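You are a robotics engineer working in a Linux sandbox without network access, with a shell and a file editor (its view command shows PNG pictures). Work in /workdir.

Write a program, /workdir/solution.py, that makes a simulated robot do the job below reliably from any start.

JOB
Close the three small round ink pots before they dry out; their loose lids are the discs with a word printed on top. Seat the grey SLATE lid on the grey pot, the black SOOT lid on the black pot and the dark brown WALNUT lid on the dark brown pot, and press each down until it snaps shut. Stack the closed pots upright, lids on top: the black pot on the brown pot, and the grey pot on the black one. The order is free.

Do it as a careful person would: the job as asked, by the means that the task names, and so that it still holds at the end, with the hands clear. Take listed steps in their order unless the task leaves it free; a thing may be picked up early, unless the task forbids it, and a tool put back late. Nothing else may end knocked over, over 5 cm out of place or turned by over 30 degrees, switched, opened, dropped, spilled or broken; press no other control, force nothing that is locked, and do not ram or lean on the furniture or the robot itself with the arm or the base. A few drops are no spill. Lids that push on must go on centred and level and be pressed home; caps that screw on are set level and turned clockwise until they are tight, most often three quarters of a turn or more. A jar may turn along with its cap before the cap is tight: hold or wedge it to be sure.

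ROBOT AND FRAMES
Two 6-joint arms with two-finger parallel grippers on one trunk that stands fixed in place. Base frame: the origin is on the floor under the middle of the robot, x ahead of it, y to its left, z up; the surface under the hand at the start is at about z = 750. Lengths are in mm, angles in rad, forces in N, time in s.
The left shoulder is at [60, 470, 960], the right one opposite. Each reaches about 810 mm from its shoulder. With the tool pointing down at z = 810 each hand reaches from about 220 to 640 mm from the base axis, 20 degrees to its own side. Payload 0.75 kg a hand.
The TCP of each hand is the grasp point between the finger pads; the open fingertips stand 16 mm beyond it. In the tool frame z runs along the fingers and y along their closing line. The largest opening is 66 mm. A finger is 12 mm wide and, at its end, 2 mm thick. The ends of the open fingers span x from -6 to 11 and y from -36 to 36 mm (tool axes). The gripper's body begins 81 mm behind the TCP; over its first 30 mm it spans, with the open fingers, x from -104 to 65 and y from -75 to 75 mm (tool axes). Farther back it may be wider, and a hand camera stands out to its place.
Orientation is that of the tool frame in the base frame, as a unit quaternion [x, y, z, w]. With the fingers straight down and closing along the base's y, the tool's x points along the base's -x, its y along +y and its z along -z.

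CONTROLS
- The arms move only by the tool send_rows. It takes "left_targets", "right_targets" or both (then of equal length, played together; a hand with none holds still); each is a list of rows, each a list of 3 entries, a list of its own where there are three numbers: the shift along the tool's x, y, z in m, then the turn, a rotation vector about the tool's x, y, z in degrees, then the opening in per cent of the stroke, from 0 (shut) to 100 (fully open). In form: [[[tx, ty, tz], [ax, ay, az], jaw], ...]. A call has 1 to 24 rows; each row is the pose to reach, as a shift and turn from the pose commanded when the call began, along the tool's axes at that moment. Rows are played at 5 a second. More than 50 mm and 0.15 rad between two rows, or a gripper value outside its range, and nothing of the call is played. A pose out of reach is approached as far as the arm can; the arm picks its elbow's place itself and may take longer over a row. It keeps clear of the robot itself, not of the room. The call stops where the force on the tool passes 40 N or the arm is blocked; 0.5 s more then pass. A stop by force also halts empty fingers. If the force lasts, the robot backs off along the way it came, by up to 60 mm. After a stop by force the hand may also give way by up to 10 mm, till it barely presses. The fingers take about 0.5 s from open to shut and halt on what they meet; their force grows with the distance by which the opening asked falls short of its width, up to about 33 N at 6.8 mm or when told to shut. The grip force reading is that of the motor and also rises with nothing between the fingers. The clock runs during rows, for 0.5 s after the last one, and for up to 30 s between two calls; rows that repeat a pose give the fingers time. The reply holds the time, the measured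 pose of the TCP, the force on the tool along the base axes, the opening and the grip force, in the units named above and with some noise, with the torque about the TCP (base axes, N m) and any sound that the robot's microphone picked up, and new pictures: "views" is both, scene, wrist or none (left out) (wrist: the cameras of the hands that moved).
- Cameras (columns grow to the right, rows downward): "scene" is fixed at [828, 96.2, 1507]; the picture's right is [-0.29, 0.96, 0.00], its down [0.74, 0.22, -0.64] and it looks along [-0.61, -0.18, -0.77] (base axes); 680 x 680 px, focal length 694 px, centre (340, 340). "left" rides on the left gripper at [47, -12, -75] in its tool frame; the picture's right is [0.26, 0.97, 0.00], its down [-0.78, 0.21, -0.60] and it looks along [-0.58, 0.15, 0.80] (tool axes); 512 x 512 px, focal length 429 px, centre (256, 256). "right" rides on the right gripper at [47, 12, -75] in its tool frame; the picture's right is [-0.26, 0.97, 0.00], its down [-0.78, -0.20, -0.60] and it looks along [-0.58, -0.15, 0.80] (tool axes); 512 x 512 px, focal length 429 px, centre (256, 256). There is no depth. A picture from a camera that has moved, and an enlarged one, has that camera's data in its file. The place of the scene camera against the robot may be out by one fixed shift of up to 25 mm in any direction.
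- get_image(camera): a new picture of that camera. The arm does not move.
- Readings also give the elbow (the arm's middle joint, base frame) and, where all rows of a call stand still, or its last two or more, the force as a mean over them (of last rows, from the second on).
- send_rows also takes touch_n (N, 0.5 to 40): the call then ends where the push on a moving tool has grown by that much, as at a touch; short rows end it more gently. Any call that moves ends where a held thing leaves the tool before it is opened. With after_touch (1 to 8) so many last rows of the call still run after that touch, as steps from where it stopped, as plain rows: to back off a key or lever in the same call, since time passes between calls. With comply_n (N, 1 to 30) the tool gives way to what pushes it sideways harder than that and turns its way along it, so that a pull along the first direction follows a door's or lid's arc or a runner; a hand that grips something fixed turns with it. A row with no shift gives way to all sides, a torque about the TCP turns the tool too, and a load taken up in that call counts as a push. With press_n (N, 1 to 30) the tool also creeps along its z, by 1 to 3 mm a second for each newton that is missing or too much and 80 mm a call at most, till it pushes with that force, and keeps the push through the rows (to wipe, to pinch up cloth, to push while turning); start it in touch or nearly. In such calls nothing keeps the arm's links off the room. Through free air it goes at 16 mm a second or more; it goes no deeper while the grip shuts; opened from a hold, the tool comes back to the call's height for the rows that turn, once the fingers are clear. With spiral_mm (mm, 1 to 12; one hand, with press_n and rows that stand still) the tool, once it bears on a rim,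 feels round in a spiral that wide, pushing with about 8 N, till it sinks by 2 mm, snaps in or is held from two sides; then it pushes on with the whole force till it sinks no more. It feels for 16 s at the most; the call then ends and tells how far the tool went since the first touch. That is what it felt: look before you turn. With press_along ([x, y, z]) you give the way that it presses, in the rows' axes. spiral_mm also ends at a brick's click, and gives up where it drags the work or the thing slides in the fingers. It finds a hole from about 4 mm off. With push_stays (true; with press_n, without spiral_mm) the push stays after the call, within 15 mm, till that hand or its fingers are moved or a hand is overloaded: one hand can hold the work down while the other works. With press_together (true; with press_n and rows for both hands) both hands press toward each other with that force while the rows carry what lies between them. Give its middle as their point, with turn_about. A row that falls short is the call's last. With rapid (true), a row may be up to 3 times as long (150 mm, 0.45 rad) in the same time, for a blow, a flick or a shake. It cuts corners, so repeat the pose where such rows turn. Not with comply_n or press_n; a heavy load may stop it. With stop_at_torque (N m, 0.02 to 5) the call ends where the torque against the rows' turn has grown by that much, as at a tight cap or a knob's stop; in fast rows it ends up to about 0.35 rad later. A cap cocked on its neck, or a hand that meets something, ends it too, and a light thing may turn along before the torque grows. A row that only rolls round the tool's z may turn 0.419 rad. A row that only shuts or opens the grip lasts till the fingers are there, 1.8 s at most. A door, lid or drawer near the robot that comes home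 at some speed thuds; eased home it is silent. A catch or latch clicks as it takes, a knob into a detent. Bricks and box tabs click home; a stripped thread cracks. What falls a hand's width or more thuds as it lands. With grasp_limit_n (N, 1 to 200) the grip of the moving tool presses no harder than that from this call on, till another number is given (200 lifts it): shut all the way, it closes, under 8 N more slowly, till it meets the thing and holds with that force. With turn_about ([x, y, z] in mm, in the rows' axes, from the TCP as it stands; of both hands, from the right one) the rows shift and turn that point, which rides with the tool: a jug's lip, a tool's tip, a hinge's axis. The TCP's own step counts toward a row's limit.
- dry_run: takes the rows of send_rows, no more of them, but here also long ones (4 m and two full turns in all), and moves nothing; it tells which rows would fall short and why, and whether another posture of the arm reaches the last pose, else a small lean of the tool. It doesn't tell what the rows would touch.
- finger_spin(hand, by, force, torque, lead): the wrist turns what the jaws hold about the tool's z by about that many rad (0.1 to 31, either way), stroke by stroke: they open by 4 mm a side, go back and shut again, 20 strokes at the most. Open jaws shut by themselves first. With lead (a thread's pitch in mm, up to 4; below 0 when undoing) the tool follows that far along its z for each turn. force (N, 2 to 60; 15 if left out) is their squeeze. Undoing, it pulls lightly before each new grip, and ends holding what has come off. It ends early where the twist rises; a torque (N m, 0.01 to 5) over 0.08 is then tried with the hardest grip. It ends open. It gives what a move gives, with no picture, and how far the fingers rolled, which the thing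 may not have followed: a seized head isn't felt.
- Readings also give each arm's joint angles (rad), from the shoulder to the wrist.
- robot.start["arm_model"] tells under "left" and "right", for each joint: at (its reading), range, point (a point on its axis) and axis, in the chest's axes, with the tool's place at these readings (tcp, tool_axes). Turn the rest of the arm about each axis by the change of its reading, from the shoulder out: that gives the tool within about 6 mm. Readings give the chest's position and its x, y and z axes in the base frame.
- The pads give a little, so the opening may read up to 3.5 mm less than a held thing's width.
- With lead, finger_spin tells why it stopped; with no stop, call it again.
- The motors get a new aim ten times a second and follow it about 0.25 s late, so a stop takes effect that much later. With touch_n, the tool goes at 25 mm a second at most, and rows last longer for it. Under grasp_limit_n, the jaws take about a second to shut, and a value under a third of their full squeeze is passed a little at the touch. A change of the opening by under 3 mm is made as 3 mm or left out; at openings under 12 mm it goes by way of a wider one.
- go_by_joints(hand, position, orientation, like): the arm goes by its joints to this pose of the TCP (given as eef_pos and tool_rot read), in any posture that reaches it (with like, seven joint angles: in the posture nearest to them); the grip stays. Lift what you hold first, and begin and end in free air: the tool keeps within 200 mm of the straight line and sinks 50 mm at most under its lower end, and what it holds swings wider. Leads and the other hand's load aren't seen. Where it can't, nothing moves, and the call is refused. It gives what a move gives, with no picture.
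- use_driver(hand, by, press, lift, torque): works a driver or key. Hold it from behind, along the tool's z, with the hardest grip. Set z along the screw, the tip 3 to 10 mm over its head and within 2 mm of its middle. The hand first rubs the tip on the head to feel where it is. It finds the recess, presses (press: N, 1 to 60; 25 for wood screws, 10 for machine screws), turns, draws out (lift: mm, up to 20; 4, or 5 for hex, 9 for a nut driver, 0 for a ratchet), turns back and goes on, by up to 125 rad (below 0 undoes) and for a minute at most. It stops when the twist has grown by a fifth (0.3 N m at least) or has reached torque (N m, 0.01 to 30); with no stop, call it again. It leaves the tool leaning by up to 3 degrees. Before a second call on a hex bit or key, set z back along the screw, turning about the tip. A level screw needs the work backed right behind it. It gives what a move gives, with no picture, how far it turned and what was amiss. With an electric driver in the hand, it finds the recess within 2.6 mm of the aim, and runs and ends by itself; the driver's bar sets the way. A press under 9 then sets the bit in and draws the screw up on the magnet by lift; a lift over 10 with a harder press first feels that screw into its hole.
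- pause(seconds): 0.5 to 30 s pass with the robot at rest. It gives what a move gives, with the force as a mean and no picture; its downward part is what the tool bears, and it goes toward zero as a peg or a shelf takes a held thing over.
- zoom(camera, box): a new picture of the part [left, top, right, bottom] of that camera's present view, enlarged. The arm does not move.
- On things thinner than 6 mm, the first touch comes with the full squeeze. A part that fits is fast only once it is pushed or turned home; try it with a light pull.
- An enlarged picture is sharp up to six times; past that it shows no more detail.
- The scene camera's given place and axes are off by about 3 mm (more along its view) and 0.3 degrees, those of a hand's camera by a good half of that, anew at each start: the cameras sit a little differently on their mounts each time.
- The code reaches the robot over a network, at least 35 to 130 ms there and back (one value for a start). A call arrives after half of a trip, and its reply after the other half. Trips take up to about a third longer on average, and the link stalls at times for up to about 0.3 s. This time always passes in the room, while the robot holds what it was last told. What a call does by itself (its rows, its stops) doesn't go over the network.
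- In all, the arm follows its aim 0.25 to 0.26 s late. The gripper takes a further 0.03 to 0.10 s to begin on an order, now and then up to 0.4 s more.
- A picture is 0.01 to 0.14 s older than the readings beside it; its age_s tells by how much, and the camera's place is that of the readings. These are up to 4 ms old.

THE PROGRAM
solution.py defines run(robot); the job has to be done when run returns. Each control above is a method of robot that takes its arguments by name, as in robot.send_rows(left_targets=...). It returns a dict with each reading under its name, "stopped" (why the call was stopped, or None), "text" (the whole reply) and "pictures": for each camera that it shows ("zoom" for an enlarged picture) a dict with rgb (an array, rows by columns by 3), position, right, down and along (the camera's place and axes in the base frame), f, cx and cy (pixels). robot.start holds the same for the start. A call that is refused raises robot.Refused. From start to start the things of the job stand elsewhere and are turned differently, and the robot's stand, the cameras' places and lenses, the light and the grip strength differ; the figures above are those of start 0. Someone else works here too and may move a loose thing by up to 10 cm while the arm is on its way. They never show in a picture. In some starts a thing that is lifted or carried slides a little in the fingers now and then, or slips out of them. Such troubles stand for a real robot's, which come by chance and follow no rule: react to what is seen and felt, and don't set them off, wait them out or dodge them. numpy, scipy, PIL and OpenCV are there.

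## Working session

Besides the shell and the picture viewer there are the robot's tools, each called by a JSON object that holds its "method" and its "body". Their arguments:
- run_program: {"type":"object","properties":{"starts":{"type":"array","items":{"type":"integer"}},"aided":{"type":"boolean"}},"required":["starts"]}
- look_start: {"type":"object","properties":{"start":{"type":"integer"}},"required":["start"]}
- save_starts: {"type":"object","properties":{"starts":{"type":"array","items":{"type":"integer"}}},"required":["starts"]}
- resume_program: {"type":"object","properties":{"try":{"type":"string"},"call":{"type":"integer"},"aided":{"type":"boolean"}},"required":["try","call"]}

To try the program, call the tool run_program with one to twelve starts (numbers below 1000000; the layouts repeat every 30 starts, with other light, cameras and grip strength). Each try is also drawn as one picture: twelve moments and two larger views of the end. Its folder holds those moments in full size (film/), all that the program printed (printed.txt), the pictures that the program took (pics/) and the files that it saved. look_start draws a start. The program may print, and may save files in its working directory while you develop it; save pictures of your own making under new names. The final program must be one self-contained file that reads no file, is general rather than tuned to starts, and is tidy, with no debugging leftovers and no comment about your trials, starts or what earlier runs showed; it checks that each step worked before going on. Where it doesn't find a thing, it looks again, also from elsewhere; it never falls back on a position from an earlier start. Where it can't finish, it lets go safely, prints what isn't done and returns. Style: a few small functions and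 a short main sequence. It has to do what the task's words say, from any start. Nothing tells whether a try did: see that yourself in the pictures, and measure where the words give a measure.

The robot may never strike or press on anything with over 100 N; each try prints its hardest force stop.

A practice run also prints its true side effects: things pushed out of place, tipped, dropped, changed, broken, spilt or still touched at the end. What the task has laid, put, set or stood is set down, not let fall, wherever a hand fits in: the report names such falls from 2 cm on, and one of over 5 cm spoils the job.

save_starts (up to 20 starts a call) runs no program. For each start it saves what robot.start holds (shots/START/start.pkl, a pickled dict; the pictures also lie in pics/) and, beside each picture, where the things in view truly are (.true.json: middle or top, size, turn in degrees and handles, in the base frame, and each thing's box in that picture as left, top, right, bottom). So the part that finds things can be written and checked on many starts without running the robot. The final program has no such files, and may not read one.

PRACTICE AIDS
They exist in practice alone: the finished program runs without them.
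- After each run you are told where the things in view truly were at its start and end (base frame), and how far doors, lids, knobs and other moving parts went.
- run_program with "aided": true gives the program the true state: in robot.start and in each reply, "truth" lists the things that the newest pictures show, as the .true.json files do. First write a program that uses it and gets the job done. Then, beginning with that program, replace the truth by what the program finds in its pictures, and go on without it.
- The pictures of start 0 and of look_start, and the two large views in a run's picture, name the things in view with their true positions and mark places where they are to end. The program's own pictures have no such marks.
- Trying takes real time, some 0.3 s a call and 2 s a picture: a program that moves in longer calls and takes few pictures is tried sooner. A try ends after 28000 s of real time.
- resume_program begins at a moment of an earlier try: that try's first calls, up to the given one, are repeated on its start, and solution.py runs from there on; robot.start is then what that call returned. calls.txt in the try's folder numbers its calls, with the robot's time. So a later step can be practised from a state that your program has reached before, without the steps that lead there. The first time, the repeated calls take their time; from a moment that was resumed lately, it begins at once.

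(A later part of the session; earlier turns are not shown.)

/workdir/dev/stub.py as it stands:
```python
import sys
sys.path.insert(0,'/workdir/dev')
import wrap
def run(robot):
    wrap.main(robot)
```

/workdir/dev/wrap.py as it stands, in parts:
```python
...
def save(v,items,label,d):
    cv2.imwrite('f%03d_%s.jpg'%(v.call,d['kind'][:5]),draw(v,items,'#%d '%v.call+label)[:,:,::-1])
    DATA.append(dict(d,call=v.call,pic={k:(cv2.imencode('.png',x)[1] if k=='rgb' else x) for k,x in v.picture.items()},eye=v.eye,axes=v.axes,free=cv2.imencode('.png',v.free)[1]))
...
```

{"method": "run_program", "body": {"starts": [330,331,332,333,334,335,336,337,338,339]}}

```text
start 330: the program ran to its end; ended at 350 s after 267 calls; force stops 0; side effects: none; picture: runs/053_start330/film.png
truly, at the start (base frame, mm): walnut ink pot middle [376.0, 216.0, 758.0], turned 161.0 degrees; soot ink pot middle [478.0, 7.0, 759.0], turned -116.0 degrees; slate ink pot middle [506.0, -257.0, 757.0], turned -66.0 degrees; walnut ink pot lid middle [360.0, 140.0, 753.0], turned -90.0 degrees; soot ink pot lid middle [360.0, 0.0, 753.0], turned -90.0 degrees; slate ink pot lid middle [360.0, -140.0, 753.0], turned -90.0 degrees; journal card middle [635.0, 80.0, 766.0], turned 114.0 degrees; washi tape roll middle [410.0, -260.0, 757.0], turned -90.0 degrees; red album page middle [644.0, 63.0, 766.0], turned to 180.5 degrees (shut 0.0, open 180.0); album cover middle [642.0, 63.0, 756.0], turned to 180.5 degrees (shut 0.0, open 180.0); album tie middle [643.0, 181.0, 752.0]; chipboard card middle [595.0, 295.0, 750.0], turned -87.0 degrees; album tie middle [662.0, 174.0, 752.0]; chipboard card middle [690.0, 300.0, 750.0], turned -94.0 degrees; lace tag middle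 [717.0, -72.0, 785.0], turned -44.0 degrees; chipboard tag middle [585.0, 430.0, 750.0], turned -2.0 degrees
truly, at the end (base frame, mm): walnut ink pot middle [376.0, 215.0, 758.0], turned 161.0 degrees; soot ink pot middle [375.0, 215.0, 777.0], turned -127.0 degrees; slate ink pot middle [375.0, 217.0, 795.0], turned -16.0 degrees; walnut ink pot lid middle [376.0, 215.0, 764.0], turned -81.0 degrees; soot ink pot lid middle [375.0, 215.0, 784.0], turned -109.0 degrees; slate ink pot lid middle [375.0, 217.0, 800.0], turned -62.0 degrees; washi tape roll middle [410.0, -260.0, 757.0], turned -90.0 degrees; rubber stamp middle [575.0, -525.0, 764.0], turned -84.0 degrees; chipboard card middle [595.0, 295.0, 750.0], turned -87.0 degrees; rubber stamp middle [635.0, -522.0, 764.0], turned -95.0 degrees
truly, parts that move: red album page turns from 0 (shut) to 180 (open) degrees: 180.5 at the start, 180.5 to 180.5 on the way, 180.5 at the end; album cover turns from 0 (shut) to 180 (open) degrees: 180.5 at the start, 180.5 to 180.5 on the way, 180.5 at the end; striped album page turns from 0 (shut) to 180 (open) degrees: -0 at the start, -0 to -0 on the way, -0 at the end; olive album page turns from 0 (shut) to 180 (open) degrees: -0 at the start, -0 to -0 on the way, -0 at the end; brown album page turns from 0 (shut) to 180 (open) degrees: -0 at the start, -0 to -0 on the way, -0 at the end
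The pots are closed and stacked.

start 331: the program ran to its end; ended at 341 s after 264 calls; force stops 0; side effects: none; picture: runs/053_start331/film.png
truly, at the start (base frame, mm): walnut ink pot middle [448.0, 108.0, 758.0], turned -86.0 degrees; soot ink pot middle [383.0, 7.0, 759.0], turned -163.0 degrees; slate ink pot middle [426.0, -182.0, 757.0], turned -55.0 degrees; walnut ink pot lid middle [310.0, 90.0, 753.0], turned -90.0 degrees; soot ink pot lid middle [310.0, -50.0, 753.0], turned -90.0 degrees; slate ink pot lid middle [310.0, -190.0, 753.0], turned -90.0 degrees; washi tape roll middle [360.0, -310.0, 757.0], turned -90.0 degrees; album tie middle [609.0, -257.0, 753.0]; album tie middle [628.0, -280.0, 753.0]; striped album page middle [660.0, -133.0, 782.0], turned to -0.0 degrees (shut 0.0, open 180.0); olive album page middle [657.0, -133.0, 773.0], turned to -0.0 degrees (shut 0.0, open 180.0); lace tag middle [667.0, -122.0, 785.0], turned -44.0 degrees; brown album page middle [658.0, -133.0, 764.0], turned to -0.0 degrees (shut 0.0, open 180.0); paper bag album middle [656.0, -130.0, 767.0], turned -66.0 degrees; journal card middle [585.0, 29.0, 766.0], turned 114.0 degrees; red album page middle [594.0, 13.0, 766.0], turned to 180.5 degrees (shut 0.0, open 180.0)
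truly, at the end (base frame, mm): walnut ink pot middle [448.0, 108.0, 758.0], turned -87.0 degrees; soot ink pot middle [447.0, 109.0, 777.0], turned -152.0 degrees; slate ink pot middle [447.0, 109.0, 795.0], turned -12.0 degrees; walnut ink pot lid middle [448.0, 108.0, 764.0], turned -77.0 degrees; soot ink pot lid middle [447.0, 109.0, 784.0], turned -81.0 degrees; washi tape roll middle [360.0, -310.0, 757.0], turned -90.0 degrees; rubber stamp middle [525.0, -575.0, 764.0], turned -84.0 degrees; chipboard card middle [545.0, 245.0, 750.0], turned -87.0 degrees; rubber stamp middle [585.0, -572.0, 764.0], turned -95.0 degrees; slate ink pot lid middle [447.0, 109.0, 800.0], turned -55.0 degrees; chipboard card middle [640.0, 250.0, 750.0], turned -94.0 degrees
truly, parts that move: striped album page turns from 0 (shut) to 180 (open) degrees: -0 at the start, -0 to -0 on the way, -0 at the end; olive album page turns from 0 (shut) to 180 (open) degrees: -0 at the start, -0 to -0 on the way, -0 at the end; brown album page turns from 0 (shut) to 180 (open) degrees: -0 at the start, -0 to -0 on the way, -0 at the end; red album page turns from 0 (shut) to 180 (open) degrees: 180.5 at the start, 180.5 to 180.5 on the way, 180.5 at the end; album cover turns from 0 (shut) to 180 (open) degrees: 180.5 at the start, 180.5 to 180.5 on the way, 180.5 at the end; hole punch lever turns from 0 (shut) to 22 (open) degrees: -0 at the start, -0 to -0 on the way, -0 at the end
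The pots are closed and stacked.

start 332: the program ran to its end; ended at 390 s after 276 calls; force stops 0; side effects: none; picture: runs/053_start332/film.png
truly, at the start (base frame, mm): walnut ink pot middle [489.0, 76.0, 758.0], turned -99.0 degrees; soot ink pot middle [490.0, 4.0, 759.0], turned 150.0 degrees; slate ink pot middle [458.0, -197.0, 757.0], turned 160.0 degrees; walnut ink pot lid middle [360.0, 140.0, 753.0], turned -90.0 degrees; soot ink pot lid middle [360.0, 0.0, 753.0], turned -90.0 degrees; slate ink pot lid middle [360.0, -140.0, 753.0], turned -90.0 degrees; washi tape roll middle [410.0, -260.0, 757.0], turned -90.0 degrees; album tie middle [659.0, -207.0, 753.0]; journal card middle [635.0, 79.0, 766.0], turned 114.0 degrees; album tie middle [678.0, -230.0, 753.0]; red album page middle [644.0, 63.0, 766.0], turned to 180.5 degrees (shut 0.0, open 180.0); album cover middle [642.0, 63.0, 756.0], turned to 180.5 degrees (shut 0.0, open 180.0); album tie middle [643.0, 181.0, 752.0]; striped album page middle [710.0, -83.0, 782.0], turned to -0.0 degrees (shut 0.0, open 180.0); chipboard card middle [595.0, 295.0, 750.0], turned -87.0 degrees; olive album page middle [707.0, -83.0, 773.0], turned to -0.0 degrees (shut 0.0, open 180.0)
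truly, at the end (base frame, mm): walnut ink pot middle [489.0, 76.0, 758.0], turned -99.0 degrees; soot ink pot middle [489.0, 77.0, 777.0], turned 162.0 degrees; slate ink pot middle [491.0, 76.0, 795.0], turned -161.0 degrees; walnut ink pot lid middle [489.0, 76.0, 764.0], turned -86.0 degrees; soot ink pot lid middle [489.0, 77.0, 784.0], turned -76.0 degrees; washi tape roll middle [410.0, -260.0, 757.0], turned -90.0 degrees; rubber stamp middle [575.0, -525.0, 764.0], turned -84.0 degrees; rubber stamp middle [635.0, -522.0, 764.0], turned -95.0 degrees; slate ink pot lid middle [491.0, 76.0, 800.0], turned -64.0 degrees
truly, parts that move: red album page turns from 0 (shut) to 180 (open) degrees: 180.5 at the start, 180.5 to 180.5 on the way, 180.5 at the end; album cover turns from 0 (shut) to 180 (open) degrees: 180.5 at the start, 180.5 to 180.5 on the way, 180.5 at the end; striped album page turns from 0 (shut) to 180 (open) degrees: -0 at the start, -0 to -0 on the way, -0 at the end; olive album page turns from 0 (shut) to 180 (open) degrees: -0 at the start, -0 to -0 on the way, -0 at the end; brown album page turns from 0 (shut) to 180 (open) degrees: -0 at the start, -0 to -0 on the way, -0 at the end
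Trouble: it is not where it was
Trouble: the soot pot is not where it was
The pots are closed and stacked.

start 333: the program ran to its end; ended at 385 s after 279 calls; force stops 0; side effects: none; picture: runs/053_start333/film.png
truly, at the start (base frame, mm): walnut ink pot middle [443.0, -49.0, 758.0], turned 147.0 degrees; soot ink pot middle [337.0, 14.0, 759.0], turned -66.0 degrees; slate ink pot middle [475.0, -289.0, 757.0], turned 122.0 degrees; walnut ink pot lid middle [360.0, 90.0, 753.0], turned -90.0 degrees; soot ink pot lid middle [360.0, -50.0, 753.0], turned -90.0 degrees; washi tape roll middle [410.0, -310.0, 757.0], turned -90.0 degrees; slate ink pot lid middle [360.0, -190.0, 753.0], turned -90.0 degrees; album tie middle [659.0, -257.0, 753.0]; album tie middle [678.0, -280.0, 753.0]; grid craft mat middle [709.0, -279.0, 751.0], turned -90.0 degrees; striped album page middle [710.0, -133.0, 782.0], turned to -0.0 degrees (shut 0.0, open 180.0); olive album page middle [707.0, -133.0, 773.0], turned to -0.0 degrees (shut 0.0, open 180.0); lace tag middle [717.0, -122.0, 785.0], turned -44.0 degrees; floral pull-out card middle [754.0, -211.0, 785.0], turned -66.0 degrees; brown album page middle [708.0, -133.0, 764.0], turned to -0.0 degrees (shut 0.0, open 180.0); paper bag album middle [706.0, -130.0, 767.0], turned -66.0 degrees
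truly, at the end (base frame, mm): walnut ink pot middle [500.0, -118.0, 758.0], turned 154.0 degrees; soot ink pot middle [501.0, -118.0, 777.0], turned -89.0 degrees; slate ink pot middle [503.0, -120.0, 795.0], turned 138.0 degrees; walnut ink pot lid middle [500.0, -118.0, 764.0], turned -113.0 degrees; soot ink pot lid middle [501.0, -118.0, 784.0], turned -106.0 degrees; washi tape roll middle [410.0, -310.0, 757.0], turned -90.0 degrees; rubber stamp middle [575.0, -575.0, 764.0], turned -84.0 degrees; slate ink pot lid middle [503.0, -120.0, 800.0], turned -94.0 degrees; chipboard card middle [595.0, 245.0, 750.0], turned -87.0 degrees; rubber stamp middle [635.0, -572.0, 764.0], turned -95.0 degrees
truly, parts that move: striped album page turns from 0 (shut) to 180 (open) degrees: -0 at the start, -0 to -0 on the way, -0 at the end; olive album page turns from 0 (shut) to 180 (open) degrees: -0 at the start, -0 to -0 on the way, -0 at the end; brown album page turns from 0 (shut) to 180 (open) degrees: -0 at the start, -0 to -0 on the way, -0 at the end; red album page turns from 0 (shut) to 180 (open) degrees: 180.5 at the start, 180.5 to 180.5 on the way, 180.5 at the end; album cover turns from 0 (shut) to 180 (open) degrees: 180.5 at the start, 180.5 to 180.5 on the way, 180.5 at the end
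Trouble: it is not where it was
Trouble: out of reach
Trouble: it found no way there; nothing moved
The pots are closed and stacked.

start 334: the program ran to its end; ended at 497 s after 308 calls; force stops 0; side effects: none; picture: runs/053_start334/film.png
truly, at the start (base frame, mm): walnut ink pot middle [363.0, 214.0, 758.0], turned 140.0 degrees; soot ink pot middle [373.0, 56.0, 759.0], turned -106.0 degrees; slate ink pot middle [445.0, -110.0, 757.0], turned 172.0 degrees; walnut ink pot lid middle [310.0, 140.0, 753.0], turned -90.0 degrees; soot ink pot lid middle [310.0, 0.0, 753.0], turned -90.0 degrees; slate ink pot lid middle [310.0, -140.0, 753.0], turned -90.0 degrees; washi tape roll middle [360.0, -260.0, 757.0], turned -90.0 degrees; chipboard card middle [545.0, 295.0, 750.0], turned -87.0 degrees; album tie middle [593.0, 181.0, 752.0]; chipboard tag middle [535.0, 430.0, 750.0], turned -2.0 degrees; album tie middle [609.0, -207.0, 753.0]; album tie middle [612.0, 174.0, 752.0]; album tie middle [628.0, -230.0, 753.0]; journal card middle [585.0, 80.0, 766.0], turned 114.0 degrees; chipboard card middle [640.0, 300.0, 750.0], turned -94.0 degrees; red album page middle [594.0, 63.0, 766.0], turned to 180.5 degrees (shut 0.0, open 180.0)
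truly, at the end (base frame, mm): walnut ink pot middle [361.0, 215.0, 758.0], turned 140.0 degrees; soot ink pot middle [359.0, 213.0, 777.0], turned -81.0 degrees; slate ink pot middle [358.0, 213.0, 795.0], turned -148.0 degrees; walnut ink pot lid middle [361.0, 215.0, 764.0], turned -78.0 degrees; soot ink pot lid middle [359.0, 213.0, 784.0], turned -90.0 degrees; slate ink pot lid middle [358.0, 213.0, 800.0], turned -60.0 degrees; washi tape roll middle [360.0, -260.0, 757.0], turned -90.0 degrees; rubber stamp middle [525.0, -525.0, 764.0], turned -84.0 degrees; chipboard card middle [545.0, 295.0, 750.0], turned -87.0 degrees; rubber stamp middle [585.0, -522.0, 764.0], turned -95.0 degrees; chipboard card middle [640.0, 300.0, 750.0], turned -94.0 degrees; ink pad lid middle [675.0, -525.0, 764.0], turned -90.0 degrees; album tie middle [609.0, -207.0, 753.0]; album tie middle [593.0, 181.0, 752.0]; ink pad middle [675.0, -525.0, 757.0], turned -90.0 degrees; album tie middle [628.0, -230.0, 753.0]
truly, parts that move: red album page turns from 0 (shut) to 180 (open) degrees: 180.5 at the start, 180.5 to 180.5 on the way, 180.5 at the end; album cover turns from 0 (shut) to 180 (open) degrees: 180.5 at the start, 180.5 to 180.5 on the way, 180.5 at the end; striped album page turns from 0 (shut) to 180 (open) degrees: -0 at the start, -0 to -0 on the way, -0 at the end; olive album page turns from 0 (shut) to 180 (open) degrees: -0 at the start, -0 to -0 on the way, -0 at the end; brown album page turns from 0 (shut) to 180 (open) degrees: -0 at the start, -0 to -0 on the way, -0 at the end; embosser crank turns from 0 (shut) to 1800 (open) degrees: 0 at the start, 0 to 0 on the way, 0 at the end
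Trouble: it is not where it was
Trouble: the soot pot is not where it was
The pots are closed and stacked.

start 335: the program ran to its end; ended at 326 s after 254 calls; force stops 0; side effects: none; picture: runs/053_start335/film.png
truly, at the start (base frame, mm): walnut ink pot middle [464.0, 140.0, 758.0], turned 167.0 degrees; soot ink pot middle [432.0, -13.0, 759.0], turned 130.0 degrees; slate ink pot middle [492.0, -174.0, 757.0], turned -169.0 degrees; walnut ink pot lid middle [360.0, 90.0, 753.0], turned -90.0 degrees; soot ink pot lid middle [360.0, -50.0, 753.0], turned -90.0 degrees; slate ink pot lid middle [360.0, -190.0, 753.0], turned -90.0 degrees; washi tape roll middle [410.0, -310.0, 757.0], turned -90.0 degrees; chipboard card middle [595.0, 245.0, 750.0], turned -87.0 degrees; album tie middle [643.0, 131.0, 752.0]; journal card middle [635.0, 30.0, 766.0], turned 114.0 degrees; album tie middle [662.0, 124.0, 752.0]; red album page middle [644.0, 13.0, 766.0], turned to 180.5 degrees (shut 0.0, open 180.0); album cover middle [642.0, 13.0, 756.0], turned to 180.5 degrees (shut 0.0, open 180.0); chipboard tag middle [585.0, 380.0, 750.0], turned -2.0 degrees; chipboard card middle [690.0, 250.0, 750.0], turned -94.0 degrees; album tie middle [659.0, -257.0, 753.0]
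truly, at the end (base frame, mm): walnut ink pot middle [465.0, 141.0, 758.0], turned 167.0 degrees; soot ink pot middle [466.0, 140.0, 777.0], turned 153.0 degrees; slate ink pot middle [466.0, 140.0, 795.0], turned -128.0 degrees; walnut ink pot lid middle [465.0, 141.0, 764.0], turned -78.0 degrees; soot ink pot lid middle [466.0, 140.0, 784.0], turned -71.0 degrees; washi tape roll middle [410.0, -310.0, 757.0], turned -90.0 degrees; slate ink pot lid middle [466.0, 140.0, 800.0], turned -58.0 degrees; rubber stamp middle [575.0, -575.0, 764.0], turned -84.0 degrees; chipboard card middle [595.0, 245.0, 750.0], turned -87.0 degrees; rubber stamp middle [635.0, -572.0, 764.0], turned -95.0 degrees
truly, parts that move: red album page turns from 0 (shut) to 180 (open) degrees: 180.5 at the start, 180.5 to 180.5 on the way, 180.5 at the end; album cover turns from 0 (shut) to 180 (open) degrees: 180.5 at the start, 180.5 to 180.5 on the way, 180.5 at the end; striped album page turns from 0 (shut) to 180 (open) degrees: -0 at the start, -0 to -0 on the way, -0 at the end; olive album page turns from 0 (shut) to 180 (open) degrees: -0 at the start, -0 to -0 on the way, -0 at the end; brown album page turns from 0 (shut) to 180 (open) degrees: -0 at the start, -0 to -0 on the way, -0 at the end
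The pots are closed and stacked.

start 336: the program ran to its end; ended at 324 s after 255 calls; force stops 0; side effects: none; picture: runs/053_start336/film.png
truly, at the start (base frame, mm): walnut ink pot middle [437.0, 85.0, 758.0], turned -78.0 degrees; soot ink pot middle [414.0, -20.0, 759.0], turned 10.0 degrees; slate ink pot middle [378.0, -175.0, 757.0], turned 100.0 degrees; walnut ink pot lid middle [310.0, 90.0, 753.0], turned -90.0 degrees; soot ink pot lid middle [310.0, -50.0, 753.0], turned -90.0 degrees; slate ink pot lid middle [310.0, -190.0, 753.0], turned -90.0 degrees; washi tape roll middle [360.0, -310.0, 757.0], turned -90.0 degrees; album tie middle [609.0, -257.0, 753.0]; striped album page middle [660.0, -133.0, 782.0], turned to -0.0 degrees (shut 0.0, open 180.0); olive album page middle [657.0, -133.0, 773.0], turned to -0.0 degrees (shut 0.0, open 180.0); lace tag middle [667.0, -122.0, 785.0], turned -44.0 degrees; album tie middle [628.0, -280.0, 753.0]; red album page middle [594.0, 13.0, 766.0], turned to 180.5 degrees (shut 0.0, open 180.0); brown album page middle [658.0, -133.0, 764.0], turned to -0.0 degrees (shut 0.0, open 180.0); journal card middle [585.0, 29.0, 766.0], turned 114.0 degrees; paper bag album middle [656.0, -130.0, 767.0], turned -66.0 degrees
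truly, at the end (base frame, mm): walnut ink pot middle [437.0, 86.0, 758.0], turned -78.0 degrees; soot ink pot middle [437.0, 86.0, 777.0], turned 19.0 degrees; slate ink pot middle [437.0, 85.0, 795.0], turned 137.0 degrees; walnut ink pot lid middle [437.0, 86.0, 764.0], turned -78.0 degrees; soot ink pot lid middle [437.0, 86.0, 784.0], turned -87.0 degrees; washi tape roll middle [360.0, -310.0, 757.0], turned -90.0 degrees; rubber stamp middle [525.0, -575.0, 764.0], turned -84.0 degrees; chipboard card middle [545.0, 245.0, 750.0], turned -87.0 degrees; rubber stamp middle [585.0, -572.0, 764.0], turned -95.0 degrees; slate ink pot lid middle [437.0, 85.0, 800.0], turned -59.0 degrees; album tie middle [609.0, -257.0, 753.0]; album tie middle [628.0, -280.0, 753.0]
truly, parts that move: striped album page turns from 0 (shut) to 180 (open) degrees: -0 at the start, -0 to -0 on the way, -0 at the end; olive album page turns from 0 (shut) to 180 (open) degrees: -0 at the start, -0 to -0 on the way, -0 at the end; red album page turns from 0 (shut) to 180 (open) degrees: 180.5 at the start, 180.5 to 180.5 on the way, 180.5 at the end; brown album page turns from 0 (shut) to 180 (open) degrees: -0 at the start, -0 to -0 on the way, -0 at the end; album cover turns from 0 (shut) to 180 (open) degrees: 180.5 at the start, 180.5 to 180.5 on the way, 180.5 at the end
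The pots are closed and stacked.

start 337: the program ran to its end; ended at 328 s after 266 calls; force stops 0; side effects: none; picture: runs/053_start337/film.png
truly, at the start (base frame, mm): walnut ink pot middle [558.0, 136.0, 758.0], turned 92.0 degrees; soot ink pot middle [483.0, 27.0, 759.0], turned 15.0 degrees; slate ink pot middle [433.0, -122.0, 757.0], turned -145.0 degrees; walnut ink pot lid middle [410.0, 90.0, 753.0], turned -90.0 degrees; soot ink pot lid middle [410.0, -50.0, 753.0], turned -90.0 degrees; slate ink pot lid middle [410.0, -190.0, 753.0], turned -90.0 degrees; washi tape roll middle [460.0, -310.0, 757.0], turned -90.0 degrees; chipboard card middle [645.0, 245.0, 750.0], turned -87.0 degrees; album tie middle [693.0, 131.0, 752.0]; chipboard tag middle [635.0, 380.0, 750.0], turned -2.0 degrees; journal card middle [685.0, 29.0, 766.0], turned 114.0 degrees; album tie middle [712.0, 123.0, 752.0]; red album page middle [694.0, 13.0, 766.0], turned to 180.5 degrees (shut 0.0, open 180.0); album cover middle [692.0, 13.0, 756.0], turned to 180.5 degrees (shut 0.0, open 180.0); chipboard card middle [740.0, 250.0, 750.0], turned -94.0 degrees
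truly, at the end (base frame, mm): walnut ink pot middle [558.0, 136.0, 758.0], turned 93.0 degrees; soot ink pot middle [558.0, 136.0, 777.0], turned 15.0 degrees; slate ink pot middle [559.0, 137.0, 795.0], turned -114.0 degrees; walnut ink pot lid middle [558.0, 136.0, 764.0], turned -75.0 degrees; soot ink pot lid middle [558.0, 136.0, 784.0], turned -79.0 degrees; washi tape roll middle [460.0, -310.0, 757.0], turned -90.0 degrees; rubber stamp middle [625.0, -575.0, 764.0], turned -84.0 degrees; slate ink pot lid middle [559.0, 137.0, 800.0], turned -55.0 degrees
truly, parts that move: red album page turns from 0 (shut) to 180 (open) degrees: 180.5 at the start, 180.5 to 180.5 on the way, 180.5 at the end; album cover turns from 0 (shut) to 180 (open) degrees: 180.5 at the start, 180.5 to 180.5 on the way, 180.5 at the end; striped album page turns from 0 (shut) to 180 (open) degrees: -0 at the start, -0 to -0 on the way, -0 at the end; olive album page turns from 0 (shut) to 180 (open) degrees: -0 at the start, -0 to -0 on the way, -0 at the end; brown album page turns from 0 (shut) to 180 (open) degrees: -0 at the start, -0 to -0 on the way, -0 at the end
The pots are closed and stacked.

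start 338: the program ran to its end; ended at 283 s after 222 calls; force stops 0; side effects: none; picture: runs/053_start338/film.png
truly, at the start (base frame, mm): walnut ink pot middle [468.0, 15.0, 758.0], turned -9.0 degrees; soot ink pot middle [465.0, -69.0, 759.0], turned 68.0 degrees; slate ink pot middle [512.0, -254.0, 757.0], turned -68.0 degrees; walnut ink pot lid middle [360.0, 90.0, 753.0], turned -90.0 degrees; soot ink pot lid middle [360.0, -50.0, 753.0], turned -90.0 degrees; slate ink pot lid middle [360.0, -190.0, 753.0], turned -90.0 degrees; washi tape roll middle [410.0, -310.0, 757.0], turned -90.0 degrees; journal card middle [635.0, 29.0, 766.0], turned 114.0 degrees; album tie middle [659.0, -257.0, 753.0]; red album page middle [644.0, 13.0, 766.0], turned to 180.5 degrees (shut 0.0, open 180.0); album cover middle [642.0, 13.0, 756.0], turned to 180.5 degrees (shut 0.0, open 180.0); album tie middle [643.0, 131.0, 752.0]; chipboard card middle [595.0, 245.0, 750.0], turned -87.0 degrees; album tie middle [678.0, -280.0, 753.0]; album tie middle [662.0, 123.0, 752.0]; striped album page middle [710.0, -133.0, 782.0], turned to -0.0 degrees (shut 0.0, open 180.0)
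truly, at the end (base frame, mm): walnut ink pot middle [466.0, 16.0, 758.0], turned -9.0 degrees; soot ink pot middle [468.0, 15.0, 777.0], turned 74.0 degrees; slate ink pot middle [468.0, 15.0, 795.0], turned -41.0 degrees; walnut ink pot lid middle [466.0, 16.0, 764.0], turned -86.0 degrees; soot ink pot lid middle [468.0, 15.0, 784.0], turned -94.0 degrees; washi tape roll middle [410.0, -310.0, 757.0], turned -90.0 degrees; colored pencil middle [385.0, 634.0, 753.0], turned -117.0 degrees; colored pencil middle [398.0, 701.0, 753.0], turned -103.0 degrees; chipboard tag middle [585.0, 380.0, 750.0], turned -2.0 degrees; torn blotted tag middle [578.0, 515.0, 750.0], turned -76.0 degrees; rubber stamp middle [575.0, -575.0, 764.0], turned -84.0 degrees; colored pencil middle [406.0, 744.0, 753.0], turned -97.0 degrees; chipboard card middle [595.0, 245.0, 750.0], turned -87.0 degrees; rubber stamp middle [635.0, -572.0, 764.0], turned -95.0 degrees
truly, parts that move: red album page turns from 0 (shut) to 180 (open) degrees: 180.5 at the start, 180.5 to 180.5 on the way, 180.5 at the end; album cover turns from 0 (shut) to 180 (open) degrees: 180.5 at the start, 180.5 to 180.5 on the way, 180.5 at the end; striped album page turns from 0 (shut) to 180 (open) degrees: -0 at the start, -0 to -0 on the way, -0 at the end; olive album page turns from 0 (shut) to 180 (open) degrees: -0 at the start, -0 to -0 on the way, -0 at the end; brown album page turns from 0 (shut) to 180 (open) degrees: -0 at the start, -0 to -0 on the way, -0 at the end
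The pots are closed and stacked.

start 339: the program ran to its end; ended at 312 s after 232 calls; force stops 0; side effects: none; picture: runs/053_start339/film.png
truly, at the start (base frame, mm): walnut ink pot middle [382.0, 25.0, 758.0], turned 62.0 degrees; soot ink pot middle [456.0, -91.0, 759.0], turned 128.0 degrees; slate ink pot middle [344.0, -284.0, 757.0], turned 49.0 degrees; walnut ink pot lid middle [360.0, 90.0, 753.0], turned -90.0 degrees; soot ink pot lid middle [360.0, -50.0, 753.0], turned -90.0 degrees; slate ink pot lid middle [360.0, -190.0, 753.0], turned -90.0 degrees; washi tape roll middle [410.0, -310.0, 757.0], turned -90.0 degrees; journal card middle [635.0, 29.0, 766.0], turned 114.0 degrees; red album page middle [644.0, 13.0, 766.0], turned to 180.5 degrees (shut 0.0, open 180.0); album cover middle [642.0, 13.0, 756.0], turned to 180.5 degrees (shut 0.0, open 180.0); album tie middle [643.0, 131.0, 752.0]; chipboard card middle [595.0, 245.0, 750.0], turned -87.0 degrees; album tie middle [659.0, -257.0, 753.0]; album tie middle [662.0, 123.0, 752.0]; album tie middle [678.0, -280.0, 753.0]; striped album page middle [710.0, -133.0, 782.0], turned to -0.0 degrees (shut 0.0, open 180.0)
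truly, at the end (base frame, mm): walnut ink pot middle [382.0, 26.0, 758.0], turned 62.0 degrees; soot ink pot middle [383.0, 26.0, 777.0], turned 152.0 degrees; slate ink pot middle [382.0, 26.0, 795.0], turned 94.0 degrees; walnut ink pot lid middle [382.0, 26.0, 764.0], turned -92.0 degrees; soot ink pot lid middle [383.0, 26.0, 784.0], turned -76.0 degrees; washi tape roll middle [410.0, -310.0, 757.0], turned -90.0 degrees; rubber stamp middle [575.0, -575.0, 764.0], turned -84.0 degrees; rubber stamp middle [635.0, -572.0, 764.0], turned -95.0 degrees; slate ink pot lid middle [382.0, 26.0, 800.0], turned -55.0 degrees
truly, parts that move: red album page turns from 0 (shut) to 180 (open) degrees: 180.5 at the start, 180.5 to 180.5 on the way, 180.5 at the end; album cover turns from 0 (shut) to 180 (open) degrees: 180.5 at the start, 180.5 to 180.5 on the way, 180.5 at the end; striped album page turns from 0 (shut) to 180 (open) degrees: -0 at the start, -0 to -0 on the way, -0 at the end; olive album page turns from 0 (shut) to 180 (open) degrees: -0 at the start, -0 to -0 on the way, -0 at the end; brown album page turns from 0 (shut) to 180 (open) degrees: -0 at the start, -0 to -0 on the way, -0 at the end
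The pots are closed and stacked.
```

View /workdir/runs/053_start333/film.png

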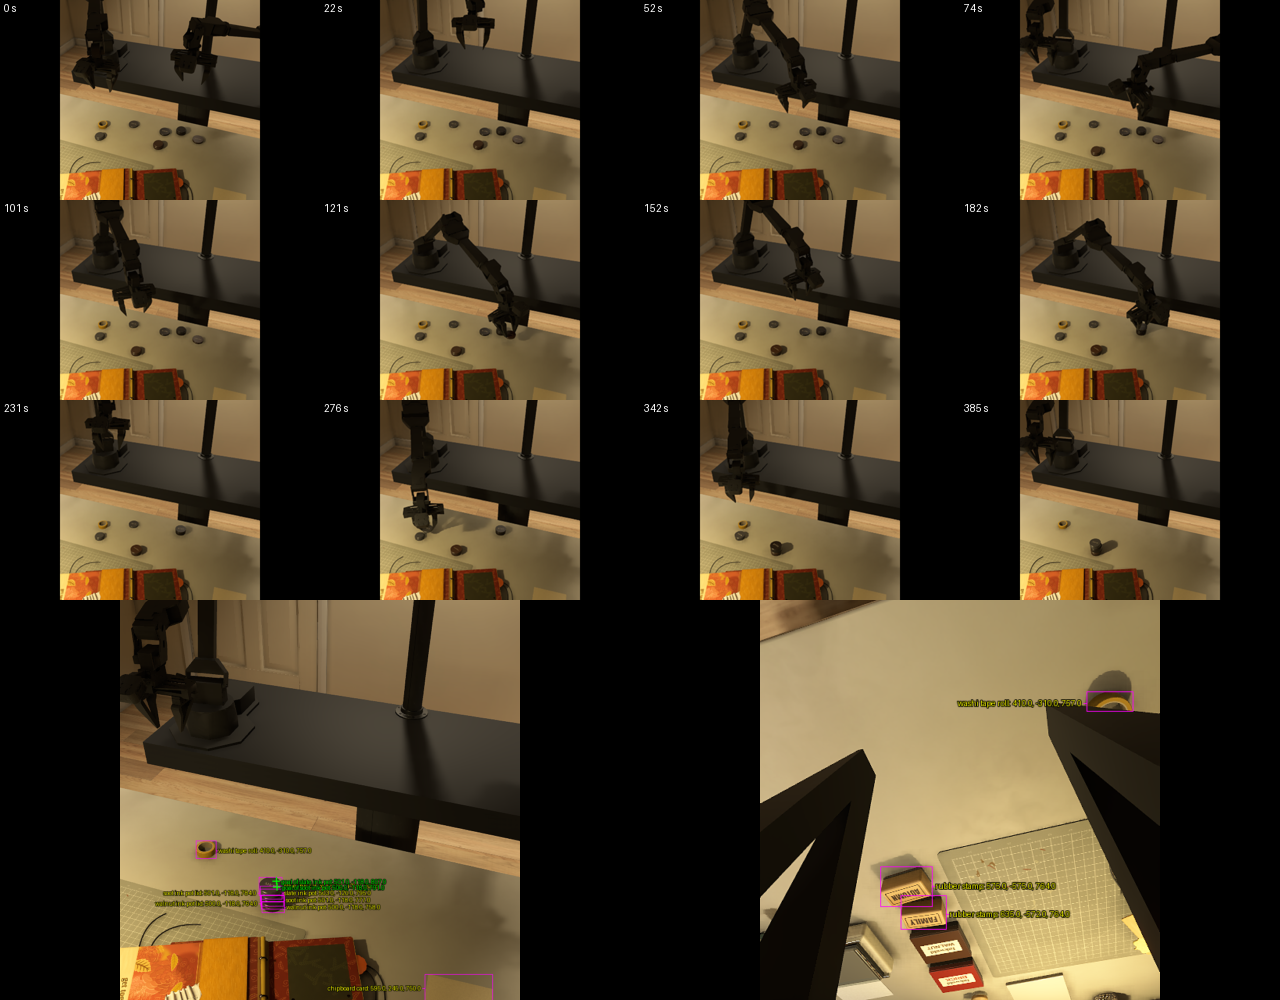

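```bash
cd /workdir && grep -n -B8 -A8 "go_by_joints" runs/053_start333/calls.txt | cut -c1-200; python -c "
from PIL import Image, ImageDraw
import glob
w=320; S=Image.new('RGB',(w*5,w*2))
for i,d in enumerate(sorted(glob.glob('runs/053_*'))):
    f=sorted(glob.glob(d+'/pics/*zoom.png'))[-1]
    im=Image.open(f).convert('RGB').resize((w,w)); ImageDraw.Draw(im).text((4,4),d[-3:]+' '+f.split('/')[-1],fill=(255,255,0))
    S.paste(im,((i%5)*w,(i//5)*w))
S.save('dev/ends053.png')
"
```

```text
29-29 67.3 s get_image
30-30 67.5 s zoom
31-31 71.6 s send_rows
32-32 71.7 s get_image
33-33 71.9 s zoom
34-34 73.7 s zoom
35-35 75.5 s zoom
36-36 82.2 s send_rows
37:37 83.0 s go_by_joints
38-38 84.4 s send_rows
39-39 89.0 s send_rows
40-40 92.6 s send_rows
41-41 92.7 s get_image
42-42 93.0 s zoom
43-43 95.2 s zoom
44-44 101.0 s send_rows
45-45 101.0 s get_image
```

View /workdir/dev/ends053.png

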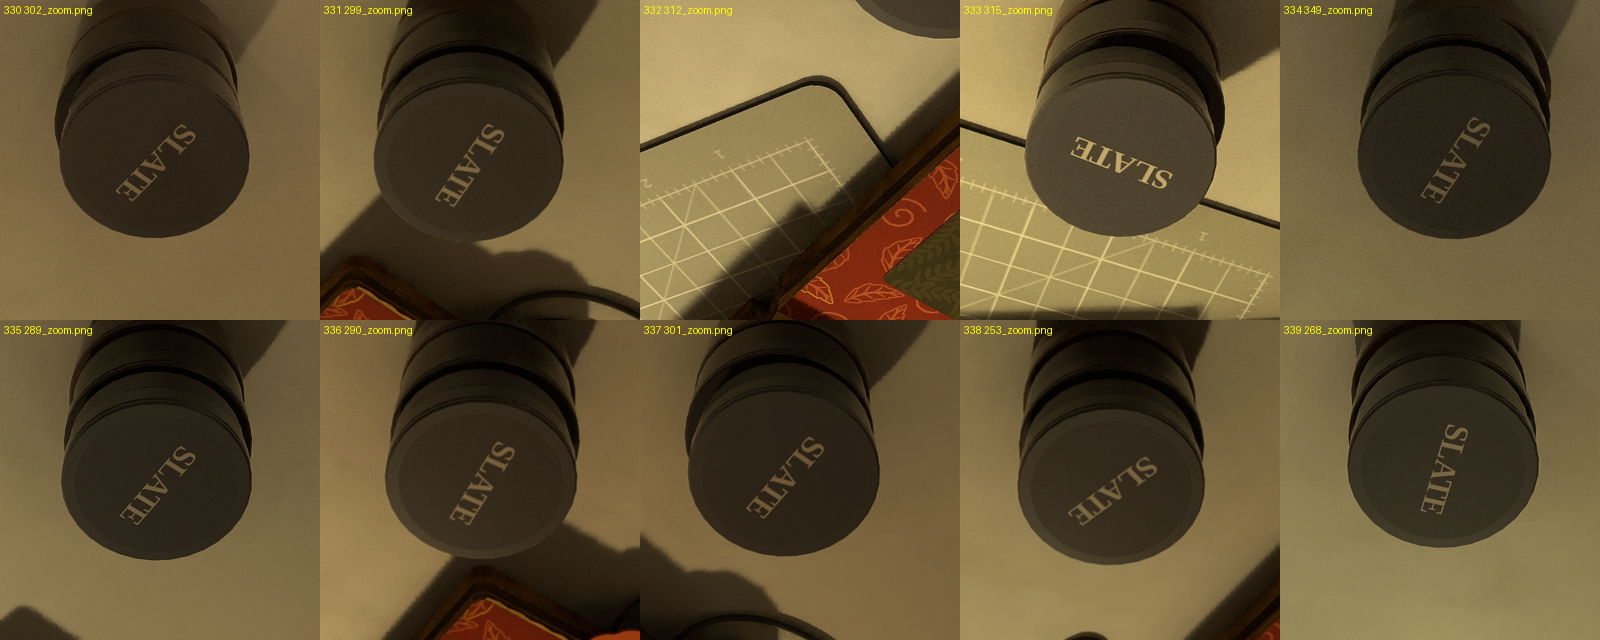

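```bash
cd /workdir && cp dev/stub.py solution.py
```

```text
(no output)
```

{"method": "run_program", "body": {"starts": [333], "aided": true}}

```text
start 333: the program ran to its end; ended at 330 s after 250 calls; force stops 0; side effects: none; picture: runs/054_start333/film.png
truly, at the start (base frame, mm): walnut ink pot middle [443.0, -49.0, 758.0], turned 147.0 degrees; soot ink pot middle [337.0, 14.0, 759.0], turned -66.0 degrees; slate ink pot middle [475.0, -289.0, 757.0], turned 122.0 degrees; walnut ink pot lid middle [360.0, 90.0, 753.0], turned -90.0 degrees; soot ink pot lid middle [360.0, -50.0, 753.0], turned -90.0 degrees; washi tape roll middle [410.0, -310.0, 757.0], turned -90.0 degrees; slate ink pot lid middle [360.0, -190.0, 753.0], turned -90.0 degrees; album tie middle [659.0, -257.0, 753.0]; album tie middle [678.0, -280.0, 753.0]; grid craft mat middle [709.0, -279.0, 751.0], turned -90.0 degrees; striped album page middle [710.0, -133.0, 782.0], turned to -0.0 degrees (shut 0.0, open 180.0); olive album page middle [707.0, -133.0, 773.0], turned to -0.0 degrees (shut 0.0, open 180.0); lace tag middle [717.0, -122.0, 785.0], turned -44.0 degrees; floral pull-out card middle [754.0, -211.0, 785.0], turned -66.0 degrees; brown album page middle [708.0, -133.0, 764.0], turned to -0.0 degrees (shut 0.0, open 180.0); paper bag album middle [706.0, -130.0, 767.0], turned -66.0 degrees
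truly, at the end (base frame, mm): walnut ink pot middle [442.0, -49.0, 758.0], turned 147.0 degrees; soot ink pot middle [442.0, -49.0, 777.0], turned -67.0 degrees; slate ink pot middle [443.0, -49.0, 795.0], turned 146.0 degrees; walnut ink pot lid middle [442.0, -49.0, 764.0], turned -104.0 degrees; soot ink pot lid middle [442.0, -49.0, 784.0], turned -87.0 degrees; washi tape roll middle [410.0, -310.0, 757.0], turned -90.0 degrees; rubber stamp middle [575.0, -575.0, 764.0], turned -84.0 degrees; chipboard card middle [595.0, 245.0, 750.0], turned -87.0 degrees; rubber stamp middle [635.0, -572.0, 764.0], turned -95.0 degrees; slate ink pot lid middle [443.0, -49.0, 800.0], turned -84.0 degrees
truly, parts that move: striped album page turns from 0 (shut) to 180 (open) degrees: -0 at the start, -0 to -0 on the way, -0 at the end; olive album page turns from 0 (shut) to 180 (open) degrees: -0 at the start, -0 to -0 on the way, -0 at the end; brown album page turns from 0 (shut) to 180 (open) degrees: -0 at the start, -0 to -0 on the way, -0 at the end; red album page turns from 0 (shut) to 180 (open) degrees: 180.5 at the start, 180.5 to 180.5 on the way, 180.5 at the end; album cover turns from 0 (shut) to 180 (open) degrees: 180.5 at the start, 180.5 to 180.5 on the way, 180.5 at the end
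Trouble: it is not where it was
The pots are closed and stacked.
```

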